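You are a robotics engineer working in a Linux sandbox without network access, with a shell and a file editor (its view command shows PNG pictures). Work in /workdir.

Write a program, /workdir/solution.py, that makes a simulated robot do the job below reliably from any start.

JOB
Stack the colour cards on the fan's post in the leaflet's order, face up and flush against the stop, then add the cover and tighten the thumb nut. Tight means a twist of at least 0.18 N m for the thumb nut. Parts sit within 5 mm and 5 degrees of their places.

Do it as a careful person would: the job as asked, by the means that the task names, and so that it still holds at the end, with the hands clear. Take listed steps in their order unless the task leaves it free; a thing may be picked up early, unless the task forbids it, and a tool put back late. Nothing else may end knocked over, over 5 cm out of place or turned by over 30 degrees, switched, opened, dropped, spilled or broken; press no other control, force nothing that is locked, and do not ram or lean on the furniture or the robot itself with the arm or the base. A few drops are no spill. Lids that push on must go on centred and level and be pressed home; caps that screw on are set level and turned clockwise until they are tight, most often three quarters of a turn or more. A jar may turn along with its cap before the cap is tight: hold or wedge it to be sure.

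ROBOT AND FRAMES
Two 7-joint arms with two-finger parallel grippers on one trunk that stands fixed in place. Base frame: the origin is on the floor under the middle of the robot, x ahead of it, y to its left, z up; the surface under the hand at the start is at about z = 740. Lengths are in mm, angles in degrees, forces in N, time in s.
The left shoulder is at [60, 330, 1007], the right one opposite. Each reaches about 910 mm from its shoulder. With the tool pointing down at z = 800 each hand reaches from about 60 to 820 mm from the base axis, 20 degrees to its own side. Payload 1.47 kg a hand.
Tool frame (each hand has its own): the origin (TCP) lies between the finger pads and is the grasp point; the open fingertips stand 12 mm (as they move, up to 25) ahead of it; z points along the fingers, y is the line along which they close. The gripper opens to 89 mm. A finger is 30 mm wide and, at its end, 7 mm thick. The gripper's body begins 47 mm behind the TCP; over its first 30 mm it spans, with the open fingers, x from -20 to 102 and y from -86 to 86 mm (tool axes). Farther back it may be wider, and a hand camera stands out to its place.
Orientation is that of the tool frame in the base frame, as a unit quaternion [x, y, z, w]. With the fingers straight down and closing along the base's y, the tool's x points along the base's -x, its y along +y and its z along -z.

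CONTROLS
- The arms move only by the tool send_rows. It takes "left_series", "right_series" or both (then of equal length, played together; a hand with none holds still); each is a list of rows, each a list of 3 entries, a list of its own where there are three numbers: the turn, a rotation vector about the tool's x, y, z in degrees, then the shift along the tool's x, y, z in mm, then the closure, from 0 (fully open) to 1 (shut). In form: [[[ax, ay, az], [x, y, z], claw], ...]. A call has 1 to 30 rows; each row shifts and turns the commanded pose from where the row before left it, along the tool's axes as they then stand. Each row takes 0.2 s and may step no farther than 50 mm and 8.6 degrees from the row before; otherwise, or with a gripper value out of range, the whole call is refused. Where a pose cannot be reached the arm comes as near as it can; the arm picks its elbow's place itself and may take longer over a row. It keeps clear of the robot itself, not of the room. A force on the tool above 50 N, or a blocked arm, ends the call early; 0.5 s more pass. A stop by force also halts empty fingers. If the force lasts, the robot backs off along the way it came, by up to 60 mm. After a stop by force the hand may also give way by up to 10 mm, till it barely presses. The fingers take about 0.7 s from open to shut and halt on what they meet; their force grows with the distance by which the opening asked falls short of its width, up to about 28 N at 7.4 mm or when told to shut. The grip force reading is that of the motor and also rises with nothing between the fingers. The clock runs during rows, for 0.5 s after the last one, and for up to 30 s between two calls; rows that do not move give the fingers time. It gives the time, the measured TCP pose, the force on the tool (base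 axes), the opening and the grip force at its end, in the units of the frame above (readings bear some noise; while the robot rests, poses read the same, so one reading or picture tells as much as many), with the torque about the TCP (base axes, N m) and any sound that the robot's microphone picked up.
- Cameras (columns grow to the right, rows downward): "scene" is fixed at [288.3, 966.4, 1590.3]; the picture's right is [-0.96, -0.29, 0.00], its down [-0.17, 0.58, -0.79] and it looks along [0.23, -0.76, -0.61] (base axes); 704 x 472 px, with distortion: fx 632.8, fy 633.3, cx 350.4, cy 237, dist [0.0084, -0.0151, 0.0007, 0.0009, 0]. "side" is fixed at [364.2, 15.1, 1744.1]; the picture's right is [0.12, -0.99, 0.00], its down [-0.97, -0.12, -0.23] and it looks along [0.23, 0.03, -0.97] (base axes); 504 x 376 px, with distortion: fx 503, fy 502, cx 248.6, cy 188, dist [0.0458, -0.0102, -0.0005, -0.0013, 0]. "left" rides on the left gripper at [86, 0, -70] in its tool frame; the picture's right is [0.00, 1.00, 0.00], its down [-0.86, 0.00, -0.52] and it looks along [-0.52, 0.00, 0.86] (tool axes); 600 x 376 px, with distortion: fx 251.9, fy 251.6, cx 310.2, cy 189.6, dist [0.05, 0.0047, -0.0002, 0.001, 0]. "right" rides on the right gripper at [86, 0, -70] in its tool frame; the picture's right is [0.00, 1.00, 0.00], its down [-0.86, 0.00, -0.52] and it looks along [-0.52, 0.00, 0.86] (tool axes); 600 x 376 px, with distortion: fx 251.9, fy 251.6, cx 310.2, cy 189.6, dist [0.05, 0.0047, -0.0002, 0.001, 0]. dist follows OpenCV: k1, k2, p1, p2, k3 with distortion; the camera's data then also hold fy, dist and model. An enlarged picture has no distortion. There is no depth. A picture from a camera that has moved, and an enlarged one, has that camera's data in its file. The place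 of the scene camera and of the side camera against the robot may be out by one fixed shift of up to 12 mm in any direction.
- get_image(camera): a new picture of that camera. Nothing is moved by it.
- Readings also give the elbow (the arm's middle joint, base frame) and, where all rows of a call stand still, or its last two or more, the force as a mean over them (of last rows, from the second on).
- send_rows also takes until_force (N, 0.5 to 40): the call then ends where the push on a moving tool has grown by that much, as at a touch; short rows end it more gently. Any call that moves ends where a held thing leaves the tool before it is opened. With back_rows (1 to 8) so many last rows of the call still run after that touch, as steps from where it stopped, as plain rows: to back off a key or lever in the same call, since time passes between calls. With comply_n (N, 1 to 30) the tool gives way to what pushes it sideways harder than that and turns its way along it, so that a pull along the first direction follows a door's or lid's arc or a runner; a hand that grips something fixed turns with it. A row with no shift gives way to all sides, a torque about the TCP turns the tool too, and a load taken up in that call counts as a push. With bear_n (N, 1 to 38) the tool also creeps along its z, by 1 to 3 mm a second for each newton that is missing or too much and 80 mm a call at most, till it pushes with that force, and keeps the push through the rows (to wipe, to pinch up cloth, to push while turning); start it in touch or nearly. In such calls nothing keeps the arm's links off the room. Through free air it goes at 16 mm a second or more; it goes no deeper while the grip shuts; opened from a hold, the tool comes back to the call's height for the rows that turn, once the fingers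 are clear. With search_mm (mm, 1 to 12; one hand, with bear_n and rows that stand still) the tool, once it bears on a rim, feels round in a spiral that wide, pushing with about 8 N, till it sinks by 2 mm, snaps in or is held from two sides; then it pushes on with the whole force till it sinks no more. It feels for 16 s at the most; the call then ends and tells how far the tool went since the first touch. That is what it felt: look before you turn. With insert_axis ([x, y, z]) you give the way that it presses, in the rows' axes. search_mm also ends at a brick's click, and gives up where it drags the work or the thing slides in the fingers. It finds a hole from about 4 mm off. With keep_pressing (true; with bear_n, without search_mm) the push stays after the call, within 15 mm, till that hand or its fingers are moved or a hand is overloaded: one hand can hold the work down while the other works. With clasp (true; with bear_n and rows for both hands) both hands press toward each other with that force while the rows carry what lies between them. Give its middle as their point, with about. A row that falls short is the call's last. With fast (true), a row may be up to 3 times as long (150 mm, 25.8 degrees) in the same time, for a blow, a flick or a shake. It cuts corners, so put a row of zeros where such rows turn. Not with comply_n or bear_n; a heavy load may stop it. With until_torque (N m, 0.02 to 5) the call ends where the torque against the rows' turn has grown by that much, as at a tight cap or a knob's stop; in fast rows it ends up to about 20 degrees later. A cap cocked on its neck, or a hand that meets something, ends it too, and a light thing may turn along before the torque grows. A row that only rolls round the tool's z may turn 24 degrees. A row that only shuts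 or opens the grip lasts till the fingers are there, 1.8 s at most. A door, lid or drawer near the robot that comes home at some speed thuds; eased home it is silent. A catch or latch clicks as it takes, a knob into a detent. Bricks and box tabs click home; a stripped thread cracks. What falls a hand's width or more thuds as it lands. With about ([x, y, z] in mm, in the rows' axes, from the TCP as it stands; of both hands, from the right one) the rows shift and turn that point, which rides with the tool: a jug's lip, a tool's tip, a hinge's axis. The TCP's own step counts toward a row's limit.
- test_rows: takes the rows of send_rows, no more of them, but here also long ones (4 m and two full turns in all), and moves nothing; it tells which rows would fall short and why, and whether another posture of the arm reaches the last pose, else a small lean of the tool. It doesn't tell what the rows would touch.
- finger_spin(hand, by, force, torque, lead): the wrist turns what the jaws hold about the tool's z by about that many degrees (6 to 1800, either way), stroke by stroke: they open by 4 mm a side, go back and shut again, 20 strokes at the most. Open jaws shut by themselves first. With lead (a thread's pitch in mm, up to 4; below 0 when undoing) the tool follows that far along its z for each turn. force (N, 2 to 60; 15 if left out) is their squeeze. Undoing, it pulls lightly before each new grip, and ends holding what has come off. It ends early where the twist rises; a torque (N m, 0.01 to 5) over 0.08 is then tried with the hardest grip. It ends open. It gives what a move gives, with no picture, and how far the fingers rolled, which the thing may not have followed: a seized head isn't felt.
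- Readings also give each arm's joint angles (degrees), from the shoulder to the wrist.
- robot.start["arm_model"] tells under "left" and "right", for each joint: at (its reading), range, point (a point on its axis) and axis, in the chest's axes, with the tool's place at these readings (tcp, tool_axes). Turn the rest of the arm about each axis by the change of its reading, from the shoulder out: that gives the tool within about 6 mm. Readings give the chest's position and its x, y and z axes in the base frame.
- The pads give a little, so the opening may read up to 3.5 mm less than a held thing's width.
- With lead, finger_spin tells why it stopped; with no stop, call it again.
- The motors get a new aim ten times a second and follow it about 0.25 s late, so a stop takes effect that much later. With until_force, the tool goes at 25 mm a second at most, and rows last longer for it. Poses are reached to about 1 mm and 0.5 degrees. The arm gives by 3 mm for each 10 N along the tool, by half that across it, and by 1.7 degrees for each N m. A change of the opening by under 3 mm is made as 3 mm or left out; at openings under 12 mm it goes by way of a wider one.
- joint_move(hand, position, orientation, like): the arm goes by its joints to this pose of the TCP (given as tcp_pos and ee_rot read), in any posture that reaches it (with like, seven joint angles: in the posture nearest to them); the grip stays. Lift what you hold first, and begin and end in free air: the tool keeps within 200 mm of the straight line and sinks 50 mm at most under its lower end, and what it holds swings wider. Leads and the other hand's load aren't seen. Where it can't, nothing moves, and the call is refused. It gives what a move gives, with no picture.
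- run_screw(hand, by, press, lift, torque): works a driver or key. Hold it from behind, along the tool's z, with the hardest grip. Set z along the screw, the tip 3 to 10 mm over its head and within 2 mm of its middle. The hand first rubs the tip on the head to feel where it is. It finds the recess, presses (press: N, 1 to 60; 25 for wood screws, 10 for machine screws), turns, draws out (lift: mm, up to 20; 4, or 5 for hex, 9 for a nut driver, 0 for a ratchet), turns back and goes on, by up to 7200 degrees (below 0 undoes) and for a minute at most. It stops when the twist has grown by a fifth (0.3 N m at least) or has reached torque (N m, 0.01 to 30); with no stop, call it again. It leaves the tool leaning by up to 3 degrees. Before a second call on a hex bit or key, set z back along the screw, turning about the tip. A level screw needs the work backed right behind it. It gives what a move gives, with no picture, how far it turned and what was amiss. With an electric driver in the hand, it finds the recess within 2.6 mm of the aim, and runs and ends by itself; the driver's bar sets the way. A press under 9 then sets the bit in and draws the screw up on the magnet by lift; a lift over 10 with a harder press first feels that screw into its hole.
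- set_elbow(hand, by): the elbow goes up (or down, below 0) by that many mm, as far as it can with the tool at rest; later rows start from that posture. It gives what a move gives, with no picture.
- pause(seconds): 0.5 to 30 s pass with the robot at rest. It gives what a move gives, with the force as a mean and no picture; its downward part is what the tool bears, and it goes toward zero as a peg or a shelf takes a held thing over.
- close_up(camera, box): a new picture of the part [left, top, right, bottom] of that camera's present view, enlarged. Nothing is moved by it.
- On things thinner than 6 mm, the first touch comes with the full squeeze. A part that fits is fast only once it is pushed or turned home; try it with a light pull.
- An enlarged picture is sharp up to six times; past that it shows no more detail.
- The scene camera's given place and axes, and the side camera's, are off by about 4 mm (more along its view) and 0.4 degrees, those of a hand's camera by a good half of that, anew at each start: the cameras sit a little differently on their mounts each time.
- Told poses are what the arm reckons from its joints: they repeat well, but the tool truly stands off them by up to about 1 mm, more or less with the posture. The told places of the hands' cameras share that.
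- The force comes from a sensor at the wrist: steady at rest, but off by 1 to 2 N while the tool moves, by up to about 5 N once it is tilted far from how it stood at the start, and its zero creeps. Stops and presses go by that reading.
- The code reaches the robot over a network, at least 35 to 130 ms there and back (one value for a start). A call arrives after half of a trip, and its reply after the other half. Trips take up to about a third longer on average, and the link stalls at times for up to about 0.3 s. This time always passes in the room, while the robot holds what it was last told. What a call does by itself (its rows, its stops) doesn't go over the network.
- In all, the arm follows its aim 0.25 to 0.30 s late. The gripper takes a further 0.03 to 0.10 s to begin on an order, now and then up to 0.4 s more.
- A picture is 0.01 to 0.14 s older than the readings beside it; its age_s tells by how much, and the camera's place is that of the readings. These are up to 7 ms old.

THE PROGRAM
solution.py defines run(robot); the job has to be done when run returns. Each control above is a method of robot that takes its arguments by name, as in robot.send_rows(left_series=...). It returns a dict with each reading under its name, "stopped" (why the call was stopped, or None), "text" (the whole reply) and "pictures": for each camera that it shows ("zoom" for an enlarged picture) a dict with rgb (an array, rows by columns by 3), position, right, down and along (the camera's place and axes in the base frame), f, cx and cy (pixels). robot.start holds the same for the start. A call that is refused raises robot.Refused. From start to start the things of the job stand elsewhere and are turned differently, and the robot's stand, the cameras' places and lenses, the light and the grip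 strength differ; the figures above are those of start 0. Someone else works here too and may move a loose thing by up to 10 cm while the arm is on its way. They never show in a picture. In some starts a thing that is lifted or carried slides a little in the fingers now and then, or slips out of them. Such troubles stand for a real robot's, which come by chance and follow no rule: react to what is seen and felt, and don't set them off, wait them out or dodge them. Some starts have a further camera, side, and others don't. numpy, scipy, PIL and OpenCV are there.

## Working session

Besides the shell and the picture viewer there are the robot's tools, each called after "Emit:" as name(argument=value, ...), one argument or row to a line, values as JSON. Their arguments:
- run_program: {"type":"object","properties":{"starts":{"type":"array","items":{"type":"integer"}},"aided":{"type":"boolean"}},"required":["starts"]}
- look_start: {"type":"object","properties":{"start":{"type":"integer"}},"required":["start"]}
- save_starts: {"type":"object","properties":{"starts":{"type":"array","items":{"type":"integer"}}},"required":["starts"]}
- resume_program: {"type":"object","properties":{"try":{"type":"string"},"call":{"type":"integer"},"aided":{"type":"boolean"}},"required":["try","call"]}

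Start 0 reads:
time: 0.0
left_tcp_pos: [425.0, 183.7, 1044.2]
left_ee_rot: [0.0, 1.0, 0.0, 0.001]
left_contact_force: [0.0, 0.0, 0.0]
left_moment: [0.0, 0.0, 0.0]
left_opening: 88.7
left_grip_force: 0.0
left_joint angles: [39.2, -17.5, -14.9, 121.5, -4.6, 75.4, -154.0]
left_elbow: [38.1, 365.1, 1302.2]
right_tcp_pos: [368.6, -132.7, 1089.5]
right_ee_rot: [-0.001, 1.0, 0.0, 0.0]
right_contact_force: [0.0, 0.0, 0.0]
right_moment: [0.0, 0.0, 0.0]
right_opening: 88.7
right_grip_force: 0.1
right_joint angles: [59.6, -23.5, -21.3, 118.1, -8.4, 84.1, -139.2]
right_elbow: [40.2, -402.1, 1295.0]
chest position: [-0.0, 0.1, 1006.9]
chest axes: [[1.0, 0.0004, 0.0], [-0.0004, 1.0, 0.0], [0.0, 0.0, 1.0]]
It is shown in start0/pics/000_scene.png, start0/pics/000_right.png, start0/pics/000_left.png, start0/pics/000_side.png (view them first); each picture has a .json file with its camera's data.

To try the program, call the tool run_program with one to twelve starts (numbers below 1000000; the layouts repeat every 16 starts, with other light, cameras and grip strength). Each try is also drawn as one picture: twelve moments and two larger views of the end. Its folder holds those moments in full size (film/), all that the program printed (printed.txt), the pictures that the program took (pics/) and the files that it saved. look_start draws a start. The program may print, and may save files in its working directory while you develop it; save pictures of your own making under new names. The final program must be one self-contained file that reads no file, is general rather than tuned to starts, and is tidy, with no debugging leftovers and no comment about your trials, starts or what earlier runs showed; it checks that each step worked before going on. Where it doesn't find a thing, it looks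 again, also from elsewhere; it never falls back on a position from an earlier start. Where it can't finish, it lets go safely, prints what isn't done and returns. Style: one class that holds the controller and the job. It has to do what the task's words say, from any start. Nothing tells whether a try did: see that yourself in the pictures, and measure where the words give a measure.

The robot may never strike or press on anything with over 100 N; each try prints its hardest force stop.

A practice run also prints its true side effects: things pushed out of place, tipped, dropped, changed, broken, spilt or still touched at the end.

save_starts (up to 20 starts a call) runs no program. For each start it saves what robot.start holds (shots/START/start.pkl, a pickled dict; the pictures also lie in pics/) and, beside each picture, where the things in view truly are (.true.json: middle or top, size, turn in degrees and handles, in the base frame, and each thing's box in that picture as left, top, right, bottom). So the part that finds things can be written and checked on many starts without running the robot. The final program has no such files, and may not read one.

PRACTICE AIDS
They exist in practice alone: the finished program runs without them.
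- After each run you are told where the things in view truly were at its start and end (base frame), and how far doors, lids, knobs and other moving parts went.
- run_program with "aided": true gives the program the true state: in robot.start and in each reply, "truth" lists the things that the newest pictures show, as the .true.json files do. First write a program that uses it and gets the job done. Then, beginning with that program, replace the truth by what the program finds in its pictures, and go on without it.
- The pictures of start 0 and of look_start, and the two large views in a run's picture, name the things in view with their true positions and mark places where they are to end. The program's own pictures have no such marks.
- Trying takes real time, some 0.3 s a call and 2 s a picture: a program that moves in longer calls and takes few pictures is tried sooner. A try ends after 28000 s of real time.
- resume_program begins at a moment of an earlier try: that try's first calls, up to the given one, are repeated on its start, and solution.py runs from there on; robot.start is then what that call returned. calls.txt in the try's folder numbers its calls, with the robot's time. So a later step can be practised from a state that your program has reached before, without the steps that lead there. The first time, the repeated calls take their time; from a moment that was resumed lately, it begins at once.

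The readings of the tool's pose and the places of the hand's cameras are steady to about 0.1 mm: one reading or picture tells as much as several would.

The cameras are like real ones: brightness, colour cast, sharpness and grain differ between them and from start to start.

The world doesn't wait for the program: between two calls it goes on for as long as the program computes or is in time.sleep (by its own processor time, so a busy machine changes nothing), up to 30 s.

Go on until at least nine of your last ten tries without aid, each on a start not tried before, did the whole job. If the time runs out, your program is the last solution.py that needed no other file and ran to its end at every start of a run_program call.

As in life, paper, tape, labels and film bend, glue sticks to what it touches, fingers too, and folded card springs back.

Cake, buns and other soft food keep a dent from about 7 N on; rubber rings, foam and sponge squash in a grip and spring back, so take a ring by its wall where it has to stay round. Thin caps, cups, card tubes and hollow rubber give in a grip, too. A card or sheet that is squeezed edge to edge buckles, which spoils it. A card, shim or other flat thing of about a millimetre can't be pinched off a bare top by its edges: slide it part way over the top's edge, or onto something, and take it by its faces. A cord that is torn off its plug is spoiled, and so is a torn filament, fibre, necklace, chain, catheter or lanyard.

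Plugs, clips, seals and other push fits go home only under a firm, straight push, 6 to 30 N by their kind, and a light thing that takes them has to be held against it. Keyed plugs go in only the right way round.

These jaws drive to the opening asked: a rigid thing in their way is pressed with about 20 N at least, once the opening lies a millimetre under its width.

```bash
cd /workdir; ls -laR . | head -60; cat start0/pics/*.json | head -150; nproc; free -g; python3 -c "import cv2, scipy, numpy, sys; print(cv2.__version__, scipy.__version__, numpy.__version__, sys.version)"
```

```text
.:
total 16
drwxr-xr-x  4 agent agent 4096 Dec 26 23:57 .
drwxr-xr-x 22 root  root  4096 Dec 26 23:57 ..
drwxr-xr-x  2 agent agent 4096 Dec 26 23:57 pics
drwxr-xr-x  3 agent agent 4096 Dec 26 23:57 start0

./pics:
total 8
drwxr-xr-x 2 agent agent 4096 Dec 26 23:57 .
drwxr-xr-x 4 agent agent 4096 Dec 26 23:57 ..

./start0:
total 12
drwxr-xr-x 3 agent agent 4096 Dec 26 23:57 .
drwxr-xr-x 4 agent agent 4096 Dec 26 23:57 ..
drwxr-xr-x 2 agent agent 4096 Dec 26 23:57 pics

./start0/pics:
total 1420
drwxr-xr-x 2 agent agent   4096 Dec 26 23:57 .
drwxr-xr-x 3 agent agent   4096 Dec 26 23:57 ..
-rw-r--r-- 1 agent agent    269 Jan  1  1970 000_left.json
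-rw-r--r-- 1 agent agent 321692 Jan  1  1970 000_left.png
-rw-r--r-- 1 agent agent    270 Jan  1  1970 000_right.json
-rw-r--r-- 1 agent agent 314795 Jan  1  1970 000_right.png
-rw-r--r-- 1 agent agent    274 Jan  1  1970 000_scene.json
-rw-r--r-- 1 agent agent 533763 Jan  1  1970 000_scene.png
-rw-r--r-- 1 agent agent    275 Jan  1  1970 000_side.json
-rw-r--r-- 1 agent agent 252811 Jan  1  1970 000_side.png
{"position": [339.4, 183.0, 1114.6], "right": [-0.0011, 1.0, -0.0006], "down": [0.8541, 0.0013, 0.5201], "along": [0.5201, 0.0001, -0.8541], "f": 251.9, "cx": 310.2, "cy": 189.6, "fy": 251.6, "dist": [0.05, 0.0047, -0.0002, 0.001, 0], "model": "radial", "age_s": 0.033}{"position": [283.3, -132.5, 1158.7], "right": [-0.0014, 1.0, -0.0002], "down": [0.8553, 0.0013, 0.5182], "along": [0.5182, 0.0005, -0.8553], "f": 251.9, "cx": 310.2, "cy": 189.6, "fy": 251.6, "dist": [0.05, 0.0047, -0.0002, 0.001, 0], "model": "radial", "age_s": 0.027}{"position": [288.3, 966.4, 1590.3], "right": [-0.9577, -0.2878, 0.0], "down": [-0.175, 0.5825, -0.7938], "along": [0.2284, -0.7602, -0.6082], "f": 632.8, "cx": 350.4, "cy": 237.0, "fy": 633.3, "dist": [0.0084, -0.0151, 0.0007, 0.0009, 0], "model": "radial", "age_s": 0.077}{"position": [364.2, 15.1, 1744.1], "right": [0.1198, -0.9928, 0.0], "down": [-0.9665, -0.1166, -0.2288], "along": [0.2272, 0.0274, -0.9735], "f": 503.0, "cx": 248.6, "cy": 188.0, "fy": 502.0, "dist": [0.0458, -0.0102, -0.0005, -0.0013, 0], "model": "radial", "age_s": 0.069}2
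               total        used        free      shared  buff/cache   available
Mem:               3           0           3           0           0           3
Swap:              0           0           0
4.12.0 1.16.1 2.3.5 3.13.15 (main, Aug  5 2026, 12:25:43) [GCC 15.3.0]
```

View /workdir/start0/pics/000_scene.png

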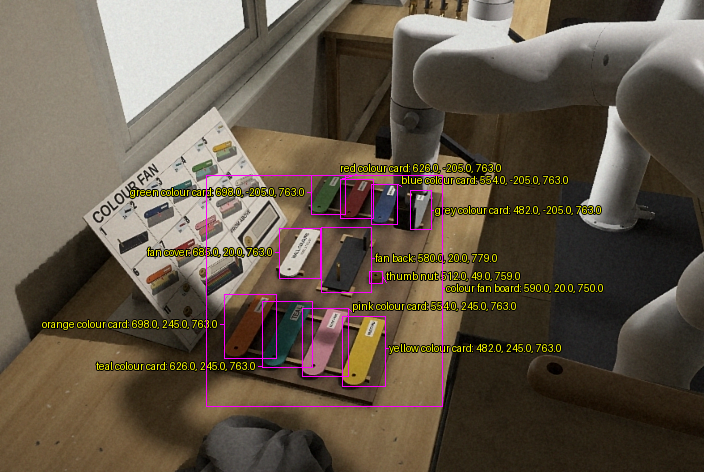

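View /workdir/start0/pics/000_side.png

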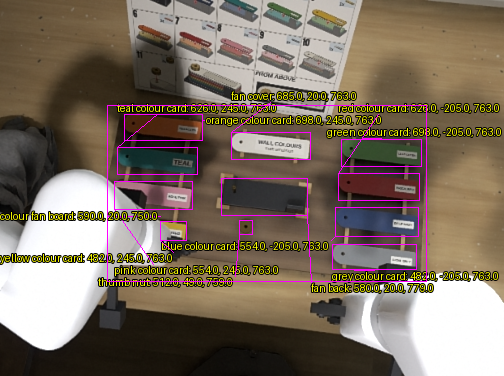

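View /workdir/start0/pics/000_left.png

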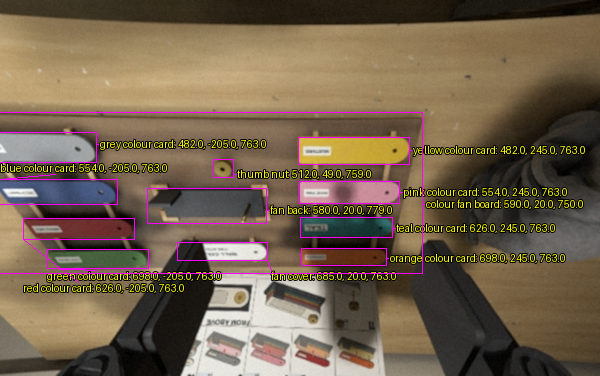

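View /workdir/start0/pics/000_right.png

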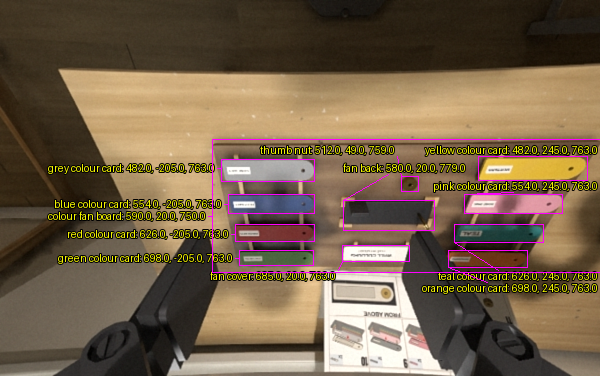

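Emit:
save_starts(
  starts=[0,1,2,3,4,5,6,7,8,9,10,11,12,13,14,15],
)

```text
shots/0: start.pkl, pics/000_scene.true.json, pics/000_right.true.json, pics/000_left.true.json, pics/000_side.true.json
shots/1: start.pkl, pics/000_scene.true.json, pics/000_right.true.json, pics/000_left.true.json, pics/000_side.true.json
shots/2: start.pkl, pics/000_scene.true.json, pics/000_right.true.json, pics/000_left.true.json, pics/000_side.true.json
shots/3: start.pkl, pics/000_scene.true.json, pics/000_right.true.json, pics/000_left.true.json, pics/000_side.true.json
shots/4: start.pkl, pics/000_scene.true.json, pics/000_right.true.json, pics/000_left.true.json, pics/000_side.true.json
shots/5: start.pkl, pics/000_scene.true.json, pics/000_right.true.json, pics/000_left.true.json, pics/000_side.true.json
shots/6: start.pkl, pics/000_scene.true.json, pics/000_right.true.json, pics/000_left.true.json, pics/000_side.true.json
shots/7: start.pkl, pics/000_scene.true.json, pics/000_right.true.json, pics/000_left.true.json, pics/000_side.true.json
shots/8: start.pkl, pics/000_scene.true.json, pics/000_right.true.json, pics/000_left.true.json, pics/000_side.true.json
shots/9: start.pkl, pics/000_scene.true.json, pics/000_right.true.json, pics/000_left.true.json, pics/000_side.true.json
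shots/10: start.pkl, pics/000_scene.true.json, pics/000_right.true.json, pics/000_left.true.json, pics/000_side.true.json
shots/11: start.pkl, pics/000_scene.true.json, pics/000_right.true.json, pics/000_left.true.json, pics/000_side.true.json
shots/12: start.pkl, pics/000_scene.true.json, pics/000_right.true.json, pics/000_left.true.json, pics/000_side.true.json
shots/13: start.pkl, pics/000_scene.true.json, pics/000_right.true.json, pics/000_left.true.json, pics/000_side.true.json
shots/14: start.pkl, pics/000_scene.true.json, pics/000_right.true.json, pics/000_left.true.json, pics/000_side.true.json
shots/15: start.pkl, pics/000_scene.true.json, pics/000_right.true.json, pics/000_left.true.json, pics/000_side.true.json
```

Emit:
look_start(
  start=1,
)

```text
time: 0.0
left_tcp_pos: [385.1, 71.2, 1052.4]
left_ee_rot: [-0.001, 1.0, 0.0, 0.0]
left_contact_force: [0.0, 0.0, 0.0]
left_moment: [0.0, 0.0, 0.0]
left_opening: 88.8
left_grip_force: 0.1
left_joint angles: [39.9, -12.3, -1.2, 115.9, -0.3, 76.4, -141.2]
left_elbow: [52.0, 337.8, 1304.0]
right_tcp_pos: [430.8, -264.5, 1035.2]
right_ee_rot: [-0.001, 1.0, 0.002, -0.001]
right_contact_force: [0.0, 0.0, 0.0]
right_moment: [0.0, 0.0, 0.0]
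right_opening: 88.8
right_grip_force: 0.0
right_joint angles: [88.3, -47.0, -55.8, 122.8, -37.0, 88.5, -135.9]
right_elbow: [98.0, -525.1, 1228.0]
chest position: [0.0, 0.2, 1007.0]
chest axes: [[1.0, 0.0004, 0.0], [-0.0004, 1.0, 0.0], [0.0, 0.0, 1.0]]
pictures: runs/002_start1/pics/000_scene.png, runs/002_start1/pics/000_right.png, runs/002_start1/pics/000_left.png, runs/002_start1/pics/000_side.png
```

```bash
cd /workdir; ls shots/*/pics | head -30; cat shots/0/pics/000_scene.true.json; python3 -c "
import pickle
s=pickle.load(open('shots/0/start.pkl','rb'))
for k,v in s.items():
    if k=='pictures':
        for c,p in v.items(): print(c,{a:(b.shape if hasattr(b,'shape') else b) for a,b in p.items()})
    else: print(k,':',v)
"
```

```text
shots/0/pics:
000_left.json
000_left.png
000_left.true.json
000_right.json
000_right.png
000_right.true.json
000_scene.json
000_scene.png
000_scene.true.json
000_side.json
000_side.png
000_side.true.json

shots/1/pics:
000_left.json
000_left.png
000_left.true.json
000_right.json
000_right.png
000_right.true.json
000_scene.json
000_scene.png
000_scene.true.json
000_side.json
000_side.png
000_side.true.json

shots/10/pics:
000_left.json
{"time_s": 0.0, "things": [{"name": "blue colour card", "centre": [554.0, -205.0, 763.0], "size": [160.0, 40.0, 4.0], "yaw": -90.0, "tilt": 0, "foot_top_z": [761.0, 765.0], "box": [371, 184, 397, 224]}, {"name": "teal colour card", "centre": [626.0, 245.0, 763.0], "size": [160.0, 40.0, 4.0], "yaw": -90.0, "tilt": 0, "foot_top_z": [761.0, 765.0], "box": [262, 301, 312, 367]}, {"name": "green colour card", "centre": [698.0, -205.0, 763.0], "size": [160.0, 40.0, 4.0], "yaw": -90.0, "tilt": 0, "foot_top_z": [761.0, 765.0], "box": [311, 175, 345, 214]}, {"name": "yellow colour card", "centre": [482.0, 245.0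, 763.0], "size": [160.0, 40.0, 4.0], "yaw": -90.0, "tilt": 0, "foot_top_z": [761.0, 765.0], "box": [342, 316, 385, 386]}, {"name": "orange colour card", "centre": [698.0, 245.0, 763.0], "size": [160.0, 40.0, 4.0], "yaw": -90.0, "tilt": 0, "foot_top_z": [761.0, 765.0], "box": [224, 294, 276, 358]}, {"name": "red colour card", "centre": [626.0, -205.0, 763.0], "size": [160.0, 40.0, 4.0], "yaw": -90.0, "tilt": 0, "foot_top_z": [761.0, 765.0], "box": [340, 179, 373, 218]}, {"name": "pink colour card", "centre": [554.0, 245.0, 763.0], "size": [160.0, 40.0, 4.0], "yaw": -90.0, "tilt": 0, "foot_top_z": [761.0, 765.0], "box": [302, 308, 348, 376]}, {"name": "grey colour card", "centre": [482.0, -205.0, 763.0], "size": [160.0, 40.0, 4.0], "yaw": -90.0, "tilt": 0, "foot_top_z": [761.0, 765.0], "box": [410, 190, 431, 229]}, {"name": "fan cover", "centre": [685.0, 20.0, 763.0], "size": [160.0, 40.0, 4.0], "yaw": -90.0, "tilt": 0, "foot_top_z": [761.0, 765.0], "box": [279, 228, 320, 278]}, {"name": "thumb nut", "centre": [512.0, 49.0, 759.0], "size": [26.0, 26.0, 14.0], "yaw": -96.0, "tilt": 0, "foot_top_z": [752.0, 766.0], "box": [369, 271, 382, 283]}, {"name": "fan back", "centre": [580.0, 20.0, 779.0], "size": [168.0, 56.0, 55.0], "yaw": -90.0, "tilt": 0, "foot_top_z": [752.0, 807.0], "box": [321, 227, 371, 292]}, {"name": "colour fan board", "centre": [590.0, 20.0, 750.0], "size": [640.0, 300.0, 21.0], "yaw": -90.0, "tilt": 0, "foot_top_z": [740.0, 761.0], "box": [206, 175, 442, 406]}]}stopped : None
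text : time: 0.0
left_tcp_pos: [425.0, 183.7, 1044.2]
left_ee_rot: [0.0, 1.0, 0.0, 0.001]
left_contact_force: [0.0, 0.0, 0.0]
left_moment: [0.0, 0.0, 0.0]
left_opening: 88.7
left_grip_force: 0.0
left_joint angles: [39.2, -17.5, -14.9, 121.5, -4.6, 75.4, -154.0]
left_elbow: [38.1, 365.1, 1302.2]
right_tcp_pos: [368.6, -132.7, 1089.5]
right_ee_rot: [-0.001, 1.0, 0.0, 0.0]
right_contact_force: [0.0, 0.0, 0.0]
right_moment: [0.0, 0.0, 0.0]
right_opening: 88.7
right_grip_force: 0.1
right_joint angles: [59.6, -23.5, -21.3, 118.1, -8.4, 84.1, -139.2]
right_elbow: [40.2, -402.1, 1295.0]
chest position: [-0.0, 0.1, 1006.9]
chest axes: [[1.0, 0.0004, 0.0], [-0.0004, 1.0, 0.0], [0.0, 0.0, 1.0]]
time : 0.0
left_tcp_pos : [425.0, 183.7, 1044.2]
left_ee_rot : [0.0, 1.0, 0.0, 0.001]
left_contact_force : [0.0, 0.0, 0.0]
left_moment : [0.0, 0.0, 0.0]
left_opening : 88.7
left_grip_force : 0.0
left_joint angles : [39.2, -17.5, -14.9, 121.5, -4.6, 75.4, -154.0]
left_elbow : [38.1, 365.1, 1302.2]
right_tcp_pos : [368.6, -132.7, 1089.5]
right_ee_rot : [-0.001, 1.0, 0.0, 0.0]
right_contact_force : [0.0, 0.0, 0.0]
right_moment : [0.0, 0.0, 0.0]
right_opening : 88.7
right_grip_force : 0.1
right_joint angles : [59.6, -23.5, -21.3, 118.1, -8.4, 84.1, -139.2]
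right_elbow : [40.2, -402.1, 1295.0]
chest position : [-0.0, 0.1, 1006.9]
chest axes : [[1.0, 0.0004, 0.0], [-0.0004, 1.0, 0.0], [0.0, 0.0, 1.0]]
scene {'position': (3,), 'right': (3,), 'down': (3,), 'along': (3,), 'f': 632.8, 'cx': 350.4, 'cy': 237.0, 'fy': 633.3, 'dist': (5,), 'model': 'radial', 'age_s': 0.077, 'rgb': (472, 704, 3)}
right {'position': (3,), 'right': (3,), 'down': (3,), 'along': (3,), 'f': 251.9, 'cx': 310.2, 'cy': 189.6, 'fy': 251.6, 'dist': (5,), 'model': 'radial', 'age_s': 0.027, 'rgb': (376, 600, 3)}
left {'position': (3,), 'right': (3,), 'down': (3,), 'along': (3,), 'f': 251.9, 'cx': 310.2, 'cy': 189.6, 'fy': 251.6, 'dist': (5,), 'model': 'radial', 'age_s': 0.033, 'rgb': (376, 600, 3)}
side {'position': (3,), 'right': (3,), 'down': (3,), 'along': (3,), 'f': 503.0, 'cx': 248.6, 'cy': 188.0, 'fy': 502.0, 'dist': (5,), 'model': 'radial', 'age_s': 0.069, 'rgb': (376, 504, 3)}
arm_model : {'left': {'at': [39.15, -17.46, -14.94, 121.46, -4.6, 75.35, -153.95], 'range': [[-175.0, 175.0], [-116.0, 118.0], [-175.0, 175.0], [-3.0, 181.0], [-175.0, 175.0], [-95.0, 178.0], [-175.0, 175.0]], 'point': [[60.0, 330.0, 0.0], [60.0, 330.0, 0.0], [-8.2, 385.5, 279.5], [37.9, 365.4, 294.7], [356.0, 217.0, 283.7], [356.0, 217.0, 283.7], [424.5, 183.6, 186.9]], 'axis': [[0.0, 0.0, -1.0], [0.6314, 0.7755, 0.0], [0.2326, -0.1894, -0.9539], [0.4193, 0.9045, -0.0773], [-0.8699, 0.4247, 0.2506], [0.4388, 0.8986, 0.0003], [-0.0022, 0.0008, 1.0]], 'slides': [False, False, False, False, False, False, False], 'tcp': [424.8, 183.5, 37.1], 'tool_axes': [[-1.0, -0.0004, -0.0022], [-0.0004, 1.0, -0.0008], [0.0022, -0.0008, -1.0]]}, 'right': {'at': [59.62, -23.53, -21.27, 118.05, -8.39, 84.12, -139.19], 'range': [[-175.0, 175.0], [-116.0, 118.0], [-175.0, 175.0], [-3.0, 181.0], [-175.0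, 175.0], [-95.0, 178.0], [-175.0, 175.0]], 'point': [[60.0, -330.0, 0.0], [60.0, -330.0, 0.0], [0.8, -430.9, 268.6], [40.0, -401.8, 288.2], [311.0, -182.4, 329.2], [311.0, -182.4, 329.2], [368.5, -132.7, 232.2]], 'axis': [[0.0, 0.0, 1.0], [-0.8627, 0.5058, 0.0], [-0.2019, -0.3444, 0.9169], [-0.6357, 0.7582, 0.1448], [0.7525, 0.6506, -0.1028], [-0.654, 0.7565, -0.0003], [-0.0001, -0.0005, -1.0]], 'slides': [False, False, False, False, False, False, False], 'tcp': [368.5, -132.8, 82.4], 'tool_axes': [[-1.0, -0.0006, 0.0001], [-0.0006, 1.0, -0.0004], [-0.0001, -0.0005, -1.0]]}}
```

View /workdir/runs/002_start1/pics/000_scene.png

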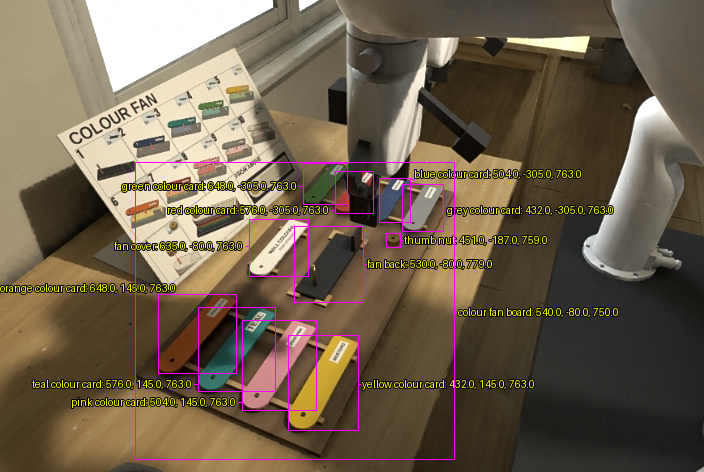

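```bash
cd /workdir; python3 -c "
import json,pickle,glob
for s in range(16):
    T={}
    for f in glob.glob(f'shots/{s}/pics/*.true.json'):
        for t in json.load(open(f))['things']: T[t['name']]=t
    st=pickle.load(open(f'shots/{s}/start.pkl','rb'))
    print('==',s,st['left_tcp_pos'],st['right_tcp_pos'],st['chest position'],list(st['pictures']))
    for n,t in sorted(T.items()): print('   ',n,t['centre'],t['size'],t['yaw'],t['tilt'],t['foot_top_z'],[k for k in t if k not in('name','centre','size','yaw','tilt','foot_top_z','box')])
"
```

```text
== 0 [425.0, 183.7, 1044.2] [368.6, -132.7, 1089.5] [-0.0, 0.1, 1006.9] ['scene', 'right', 'left', 'side']
    blue colour card [554.0, -205.0, 763.0] [160.0, 40.0, 4.0] -90.0 0 [761.0, 765.0] []
    colour fan board [590.0, 20.0, 750.0] [640.0, 300.0, 21.0] -90.0 0 [740.0, 761.0] []
    fan back [580.0, 20.0, 779.0] [168.0, 56.0, 55.0] -90.0 0 [752.0, 807.0] []
    fan cover [685.0, 20.0, 763.0] [160.0, 40.0, 4.0] -90.0 0 [761.0, 765.0] []
    green colour card [698.0, -205.0, 763.0] [160.0, 40.0, 4.0] -90.0 0 [761.0, 765.0] []
    grey colour card [482.0, -205.0, 763.0] [160.0, 40.0, 4.0] -90.0 0 [761.0, 765.0] []
    orange colour card [698.0, 245.0, 763.0] [160.0, 40.0, 4.0] -90.0 0 [761.0, 765.0] []
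    pink colour card [554.0, 245.0, 763.0] [160.0, 40.0, 4.0] -90.0 0 [761.0, 765.0] []
    red colour card [626.0, -205.0, 763.0] [160.0, 40.0, 4.0] -90.0 0 [761.0, 765.0] []
    teal colour card [626.0, 245.0, 763.0] [160.0, 40.0, 4.0] -90.0 0 [761.0, 765.0] []
    thumb nut [512.0, 49.0, 759.0] [26.0, 26.0, 14.0] -96.0 0 [752.0, 766.0] []
    yellow colour card [482.0, 245.0, 763.0] [160.0, 40.0, 4.0] -90.0 0 [761.0, 765.0] []
== 1 [385.1, 71.2, 1052.4] [430.8, -264.5, 1035.2] [0.0, 0.2, 1007.0] ['scene', 'right', 'left', 'side']
    blue colour card [504.0, -305.0, 763.0] [160.0, 40.0, 4.0] -90.0 0 [761.0, 765.0] []
    colour fan board [540.0, -80.0, 750.0] [640.0, 300.0, 21.0] -90.0 0 [740.0, 761.0] []
    fan back [530.0, -80.0, 779.0] [168.0, 56.0, 55.0] -90.0 0 [752.0, 807.0] []
    fan cover [635.0, -80.0, 763.0] [160.0, 40.0, 4.0] -90.0 0 [761.0, 765.0] []
    green colour card [648.0, -305.0, 763.0] [160.0, 40.0, 4.0] -90.0 0 [761.0, 765.0] []
    grey colour card [432.0, -305.0, 763.0] [160.0, 40.0, 4.0] -90.0 0 [761.0, 765.0] []
    orange colour card [648.0, 145.0, 763.0] [160.0, 40.0, 4.0] -90.0 0 [761.0, 765.0] []
    pink colour card [504.0, 145.0, 763.0] [160.0, 40.0, 4.0] -90.0 0 [761.0, 765.0] []
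    red colour card [576.0, -305.0, 763.0] [160.0, 40.0, 4.0] -90.0 0 [761.0, 765.0] []
    teal colour card [576.0, 145.0, 763.0] [160.0, 40.0, 4.0] -90.0 0 [761.0, 765.0] []
    thumb nut [451.0, -187.0, 759.0] [26.0, 26.0, 14.0] -114.0 0 [752.0, 766.0] []
    yellow colour card [432.0, 145.0, 763.0] [160.0, 40.0, 4.0] -90.0 0 [761.0, 765.0] []
== 2 [385.2, 257.3, 1100.6] [449.9, -109.1, 1004.2] [-0.3, 0.1, 1007.0] ['scene', 'right', 'left', 'side']
    blue colour card [604.0, -155.0, 763.0] [160.0, 40.0, 4.0] -90.0 0 [761.0, 765.0] []
    colour fan board [640.0, 70.0, 750.0] [640.0, 300.0, 21.0] -90.0 0 [740.0, 761.0] []
    fan back [630.0, 70.0, 779.0] [168.0, 56.0, 55.0] -90.0 0 [752.0, 807.0] []
    fan cover [735.0, 70.0, 763.0] [160.0, 40.0, 4.0] -90.0 0 [761.0, 765.0] []
    green colour card [748.0, -155.0, 763.0] [160.0, 40.0, 4.0] -90.0 0 [761.0, 765.0] []
    grey colour card [532.0, -155.0, 763.0] [160.0, 40.0, 4.0] -90.0 0 [761.0, 765.0] []
    orange colour card [748.0, 295.0, 763.0] [160.0, 40.0, 4.0] -90.0 0 [761.0, 765.0] []
    pink colour card [604.0, 295.0, 763.0] [160.0, 40.0, 4.0] -90.0 0 [761.0, 765.0] []
    red colour card [676.0, -155.0, 763.0] [160.0, 40.0, 4.0] -90.0 0 [761.0, 765.0] []
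    teal colour card [676.0, 295.0, 763.0] [160.0, 40.0, 4.0] -90.0 0 [761.0, 765.0] []
    thumb nut [499.0, 86.0, 759.0] [26.0, 26.0, 14.0] 139.0 0 [752.0, 766.0] []
    yellow colour card [532.0, 295.0, 763.0] [160.0, 40.0, 4.0] -90.0 0 [761.0, 765.0] []
== 3 [432.5, 164.9, 1032.2] [366.9, -136.7, 1086.2] [-0.1, -0.0, 1007.0] ['scene', 'right', 'left', 'side']
    blue colour card [504.0, -205.0, 763.0] [160.0, 40.0, 4.0] -90.0 0 [761.0, 765.0] []
    colour fan board [540.0, 20.0, 750.0] [640.0, 300.0, 21.0] -90.0 0 [740.0, 761.0] []
    fan back [530.0, 20.0, 779.0] [168.0, 56.0, 55.0] -90.0 0 [752.0, 807.0] []
    fan cover [635.0, 20.0, 763.0] [160.0, 40.0, 4.0] -90.0 0 [761.0, 765.0] []
    green colour card [648.0, -205.0, 763.0] [160.0, 40.0, 4.0] -90.0 0 [761.0, 765.0] []
    grey colour card [432.0, -205.0, 763.0] [160.0, 40.0, 4.0] -90.0 0 [761.0, 765.0] []
    orange colour card [648.0, 245.0, 763.0] [160.0, 40.0, 4.0] -90.0 0 [761.0, 765.0] []
    pink colour card [504.0, 245.0, 763.0] [160.0, 40.0, 4.0] -90.0 0 [761.0, 765.0] []
    red colour card [576.0, -205.0, 763.0] [160.0, 40.0, 4.0] -90.0 0 [761.0, 765.0] []
    teal colour card [576.0, 245.0, 763.0] [160.0, 40.0, 4.0] -90.0 0 [761.0, 765.0] []
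    thumb nut [379.0, -25.0, 750.0] [26.0, 26.0, 14.0] -32.0 33 [735.0, 765.0] []
    yellow colour card [432.0, 245.0, 763.0] [160.0, 40.0, 4.0] -90.0 0 [761.0, 765.0] []
== 4 [452.0, 217.5, 1024.9] [416.7, -201.2, 1090.5] [-0.0, 0.2, 1007.2] ['scene', 'right', 'left', 'side']
    blue colour card [604.0, -205.0, 763.0] [160.0, 40.0, 4.0] -90.0 0 [761.0, 765.0] []
    colour fan board [640.0, 20.0, 750.0] [640.0, 300.0, 21.0] -90.0 0 [740.0, 761.0] []
    fan back [630.0, 20.0, 779.0] [168.0, 56.0, 55.0] -90.0 0 [752.0, 807.0] []
    fan cover [735.0, 20.0, 763.0] [160.0, 40.0, 4.0] -90.0 0 [761.0, 765.0] []
    green colour card [748.0, -205.0, 763.0] [160.0, 40.0, 4.0] -90.0 0 [761.0, 765.0] []
    grey colour card [532.0, -205.0, 763.0] [160.0, 40.0, 4.0] -90.0 0 [761.0, 765.0] []Traceback (most recent call last):
  File "<string>", line 9, in <module>
    for n,t in sorted(T.items()): print('   ',n,t['centre'],t['size'],t['yaw'],t['tilt'],t['foot_top_z'],[k for k in t if k not in('name','centre','size','yaw','tilt','foot_top_z','box')])
                                                            ~^^^^^^^^
KeyError: 'size'
```

```bash
cd /workdir; mkdir -p tmp; python3 -c "
import cv2,numpy as np
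for cam in ['scene','left','right','side']:
  for part in range(2):
    ims=[]
    for s in range(part*8,part*8+8):
        im=cv2.imread(f'shots/{s}/pics/000_{cam}.png')
        cv2.putText(im,str(s),(5,25),0,1,(0,255,255),2)
        ims.append(im)
    ims.append(ims[0]*0)
    cv2.imwrite(f'tmp/{cam}{part}.png',np.vstack([np.hstack(ims[i*3:i*3+3]) for i in range(3)]))
"
```

```text
(no output)
```

```bash
cd /workdir; python3 -c "
import json,pickle,glob
for s in range(16):
    T={}
    for f in glob.glob(f'shots/{s}/pics/*.true.json'):
        for t in json.load(open(f))['things']:
            if 'size' in t or t['name'] not in T: T[t['name']]=t
    st=pickle.load(open(f'shots/{s}/start.pkl','rb'))
    print('==',s,st['left_tcp_pos'],st['right_tcp_pos'],st['chest position'],list(st['pictures']))
    b=T['colour fan board']['centre']
    print('  board',b,T['colour fan board']['yaw'])
    print('  ',' '.join('%s(%d,%d,%d|%s)'%(n.split()[0] if 'card' in n else n.split()[1],t['centre'][0]-b[0],t['centre'][1]-b[1],t['centre'][2],t.get('yaw')) for n,t in sorted(T.items()) if 'board' not in n))
    for n,t in T.items():
        if 'size' not in t or t['tilt']: print('    ',t)
"
```

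```text
== 0 [425.0, 183.7, 1044.2] [368.6, -132.7, 1089.5] [-0.0, 0.1, 1006.9] ['scene', 'right', 'left', 'side']
  board [590.0, 20.0, 750.0] -90.0
   blue(-36,-225,763|-90.0) back(-10,0,779|-90.0) cover(95,0,763|-90.0) green(108,-225,763|-90.0) grey(-108,-225,763|-90.0) orange(108,225,763|-90.0) pink(-36,225,763|-90.0) red(36,-225,763|-90.0) teal(36,225,763|-90.0) nut(-78,29,759|-96.0) yellow(-108,225,763|-90.0)
== 1 [385.1, 71.2, 1052.4] [430.8, -264.5, 1035.2] [0.0, 0.2, 1007.0] ['scene', 'right', 'left', 'side']
  board [540.0, -80.0, 750.0] -90.0
   blue(-36,-225,763|-90.0) back(-10,0,779|-90.0) cover(95,0,763|-90.0) green(108,-225,763|-90.0) grey(-108,-225,763|-90.0) orange(108,225,763|-90.0) pink(-36,225,763|-90.0) red(36,-225,763|-90.0) teal(36,225,763|-90.0) nut(-89,-107,759|-114.0) yellow(-108,225,763|-90.0)
== 2 [385.2, 257.3, 1100.6] [449.9, -109.1, 1004.2] [-0.3, 0.1, 1007.0] ['scene', 'right', 'left', 'side']
  board [640.0, 70.0, 750.0] -90.0
   blue(-36,-225,763|-90.0) back(-10,0,779|-90.0) cover(95,0,763|-90.0) green(108,-225,763|-90.0) grey(-108,-225,763|-90.0) orange(108,225,763|-90.0) pink(-36,225,763|-90.0) red(36,-225,763|-90.0) teal(36,225,763|-90.0) nut(-141,16,759|139.0) yellow(-108,225,763|-90.0)
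== 3 [432.5, 164.9, 1032.2] [366.9, -136.7, 1086.2] [-0.1, -0.0, 1007.0] ['scene', 'right', 'left', 'side']
  board [540.0, 20.0, 750.0] -90.0
   blue(-36,-225,763|-90.0) back(-10,0,779|-90.0) cover(95,0,763|-90.0) green(108,-225,763|-90.0) grey(-108,-225,763|-90.0) orange(108,225,763|-90.0) pink(-36,225,763|-90.0) red(36,-225,763|-90.0) teal(36,225,763|-90.0) nut(-161,-45,750|-32.0) yellow(-108,225,763|-90.0)
     {'name': 'thumb nut', 'centre': [379.0, -25.0, 750.0], 'size': [26.0, 26.0, 14.0], 'yaw': -32.0, 'tilt': 33, 'foot_top_z': [735.0, 765.0], 'box': [137, 52, 167, 79]}
== 4 [452.0, 217.5, 1024.9] [416.7, -201.2, 1090.5] [-0.0, 0.2, 1007.2] ['scene', 'right', 'left', 'side']
  board [640.0, 20.0, 750.0] -90.0
   blue(-36,-225,763|-90.0) back(-10,0,779|-90.0) cover(95,0,763|-90.0) green(108,-225,763|-90.0) grey(-108,-225,763|-90.0) t-shirt(-38,528,781|None) orange(108,225,763|-90.0) pink(-36,225,763|-90.0) red(36,-225,763|-90.0) teal(36,225,763|-90.0) nut(-76,-97,759|54.0) yellow(-108,225,763|-90.0)
     {'name': 'grey t-shirt', 'centre': [602.0, 548.0, 781.0], 'corners': [[480.0, 593.0, 745.0], [521.0, 474.0, 794.0], [722.0, 477.0, 755.0], [667.0, 677.0, 741.0]], 'top_z': 861.0, 'own_corners': [[734.0, 547.0, 743.0], [587.0, 524.0, 742.0], [699.0, 653.0, 741.0], [687.0, 482.0, 741.0]], 'lies_open': 0.13, 'neck': [473.0, 573.0, 747.0], 'box': [-10, 135, 37, 245]}
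== 5 [395.6, 238.6, 1062.4] [395.7, -548.4, 1094.6] [-0.1, -0.0, 1006.7] ['scene', 'right', 'left', 'side']
  board [640.0, 120.0, 750.0] -90.0
   blue(-36,-225,763|-90.0) back(-10,0,779|-90.0) cover(95,0,763|-90.0) green(108,-225,763|-90.0) grey(-108,-225,763|-90.0) orange(108,225,763|-90.0) pink(-36,225,763|-90.0) red(36,-225,763|-90.0) teal(36,225,763|-90.0) nut(-144,-60,759|10.0) yellow(-108,225,763|-90.0)
== 6 [388.6, 251.8, 1100.6] [451.3, -103.4, 997.7] [-0.2, -0.1, 1007.0] ['scene', 'right', 'left', 'side']
  board [490.0, 70.0, 750.0] -90.0Traceback (most recent call last):
  File "<string>", line 12, in <module>
    print('  ',' '.join('%s(%d,%d,%d|%s)'%(n.split()[0] if 'card' in n else n.split()[1],t['centre'][0]-b[0],t['centre'][1]-b[1],t['centre'][2],t.get('yaw')) for n,t in sorted(T.items()) if 'board' not in n))
               ~~~~~~~~^^^^^^^^^^^^^^^^^^^^^^^^^^^^^^^^^^^^^^^^^^^^^^^^^^^^^^^^^^^^^^^^^^^^^^^^^^^^^^^^^^^^^^^^^^^^^^^^^^^^^^^^^^^^^^^^^^^^^^^^^^^^^^^^^^^^^^^^^^^^^^^^^^^^^^^^^^^^^^^^^^^^^^^^^^^^^^^^^^^^^^^^
  File "<string>", line 12, in <genexpr>
    print('  ',' '.join('%s(%d,%d,%d|%s)'%(n.split()[0] if 'card' in n else n.split()[1],t['centre'][0]-b[0],t['centre'][1]-b[1],t['centre'][2],t.get('yaw')) for n,t in sorted(T.items()) if 'board' not in n))
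                                                                            ~~~~~~~~~^^^
IndexError: list index out of range
```

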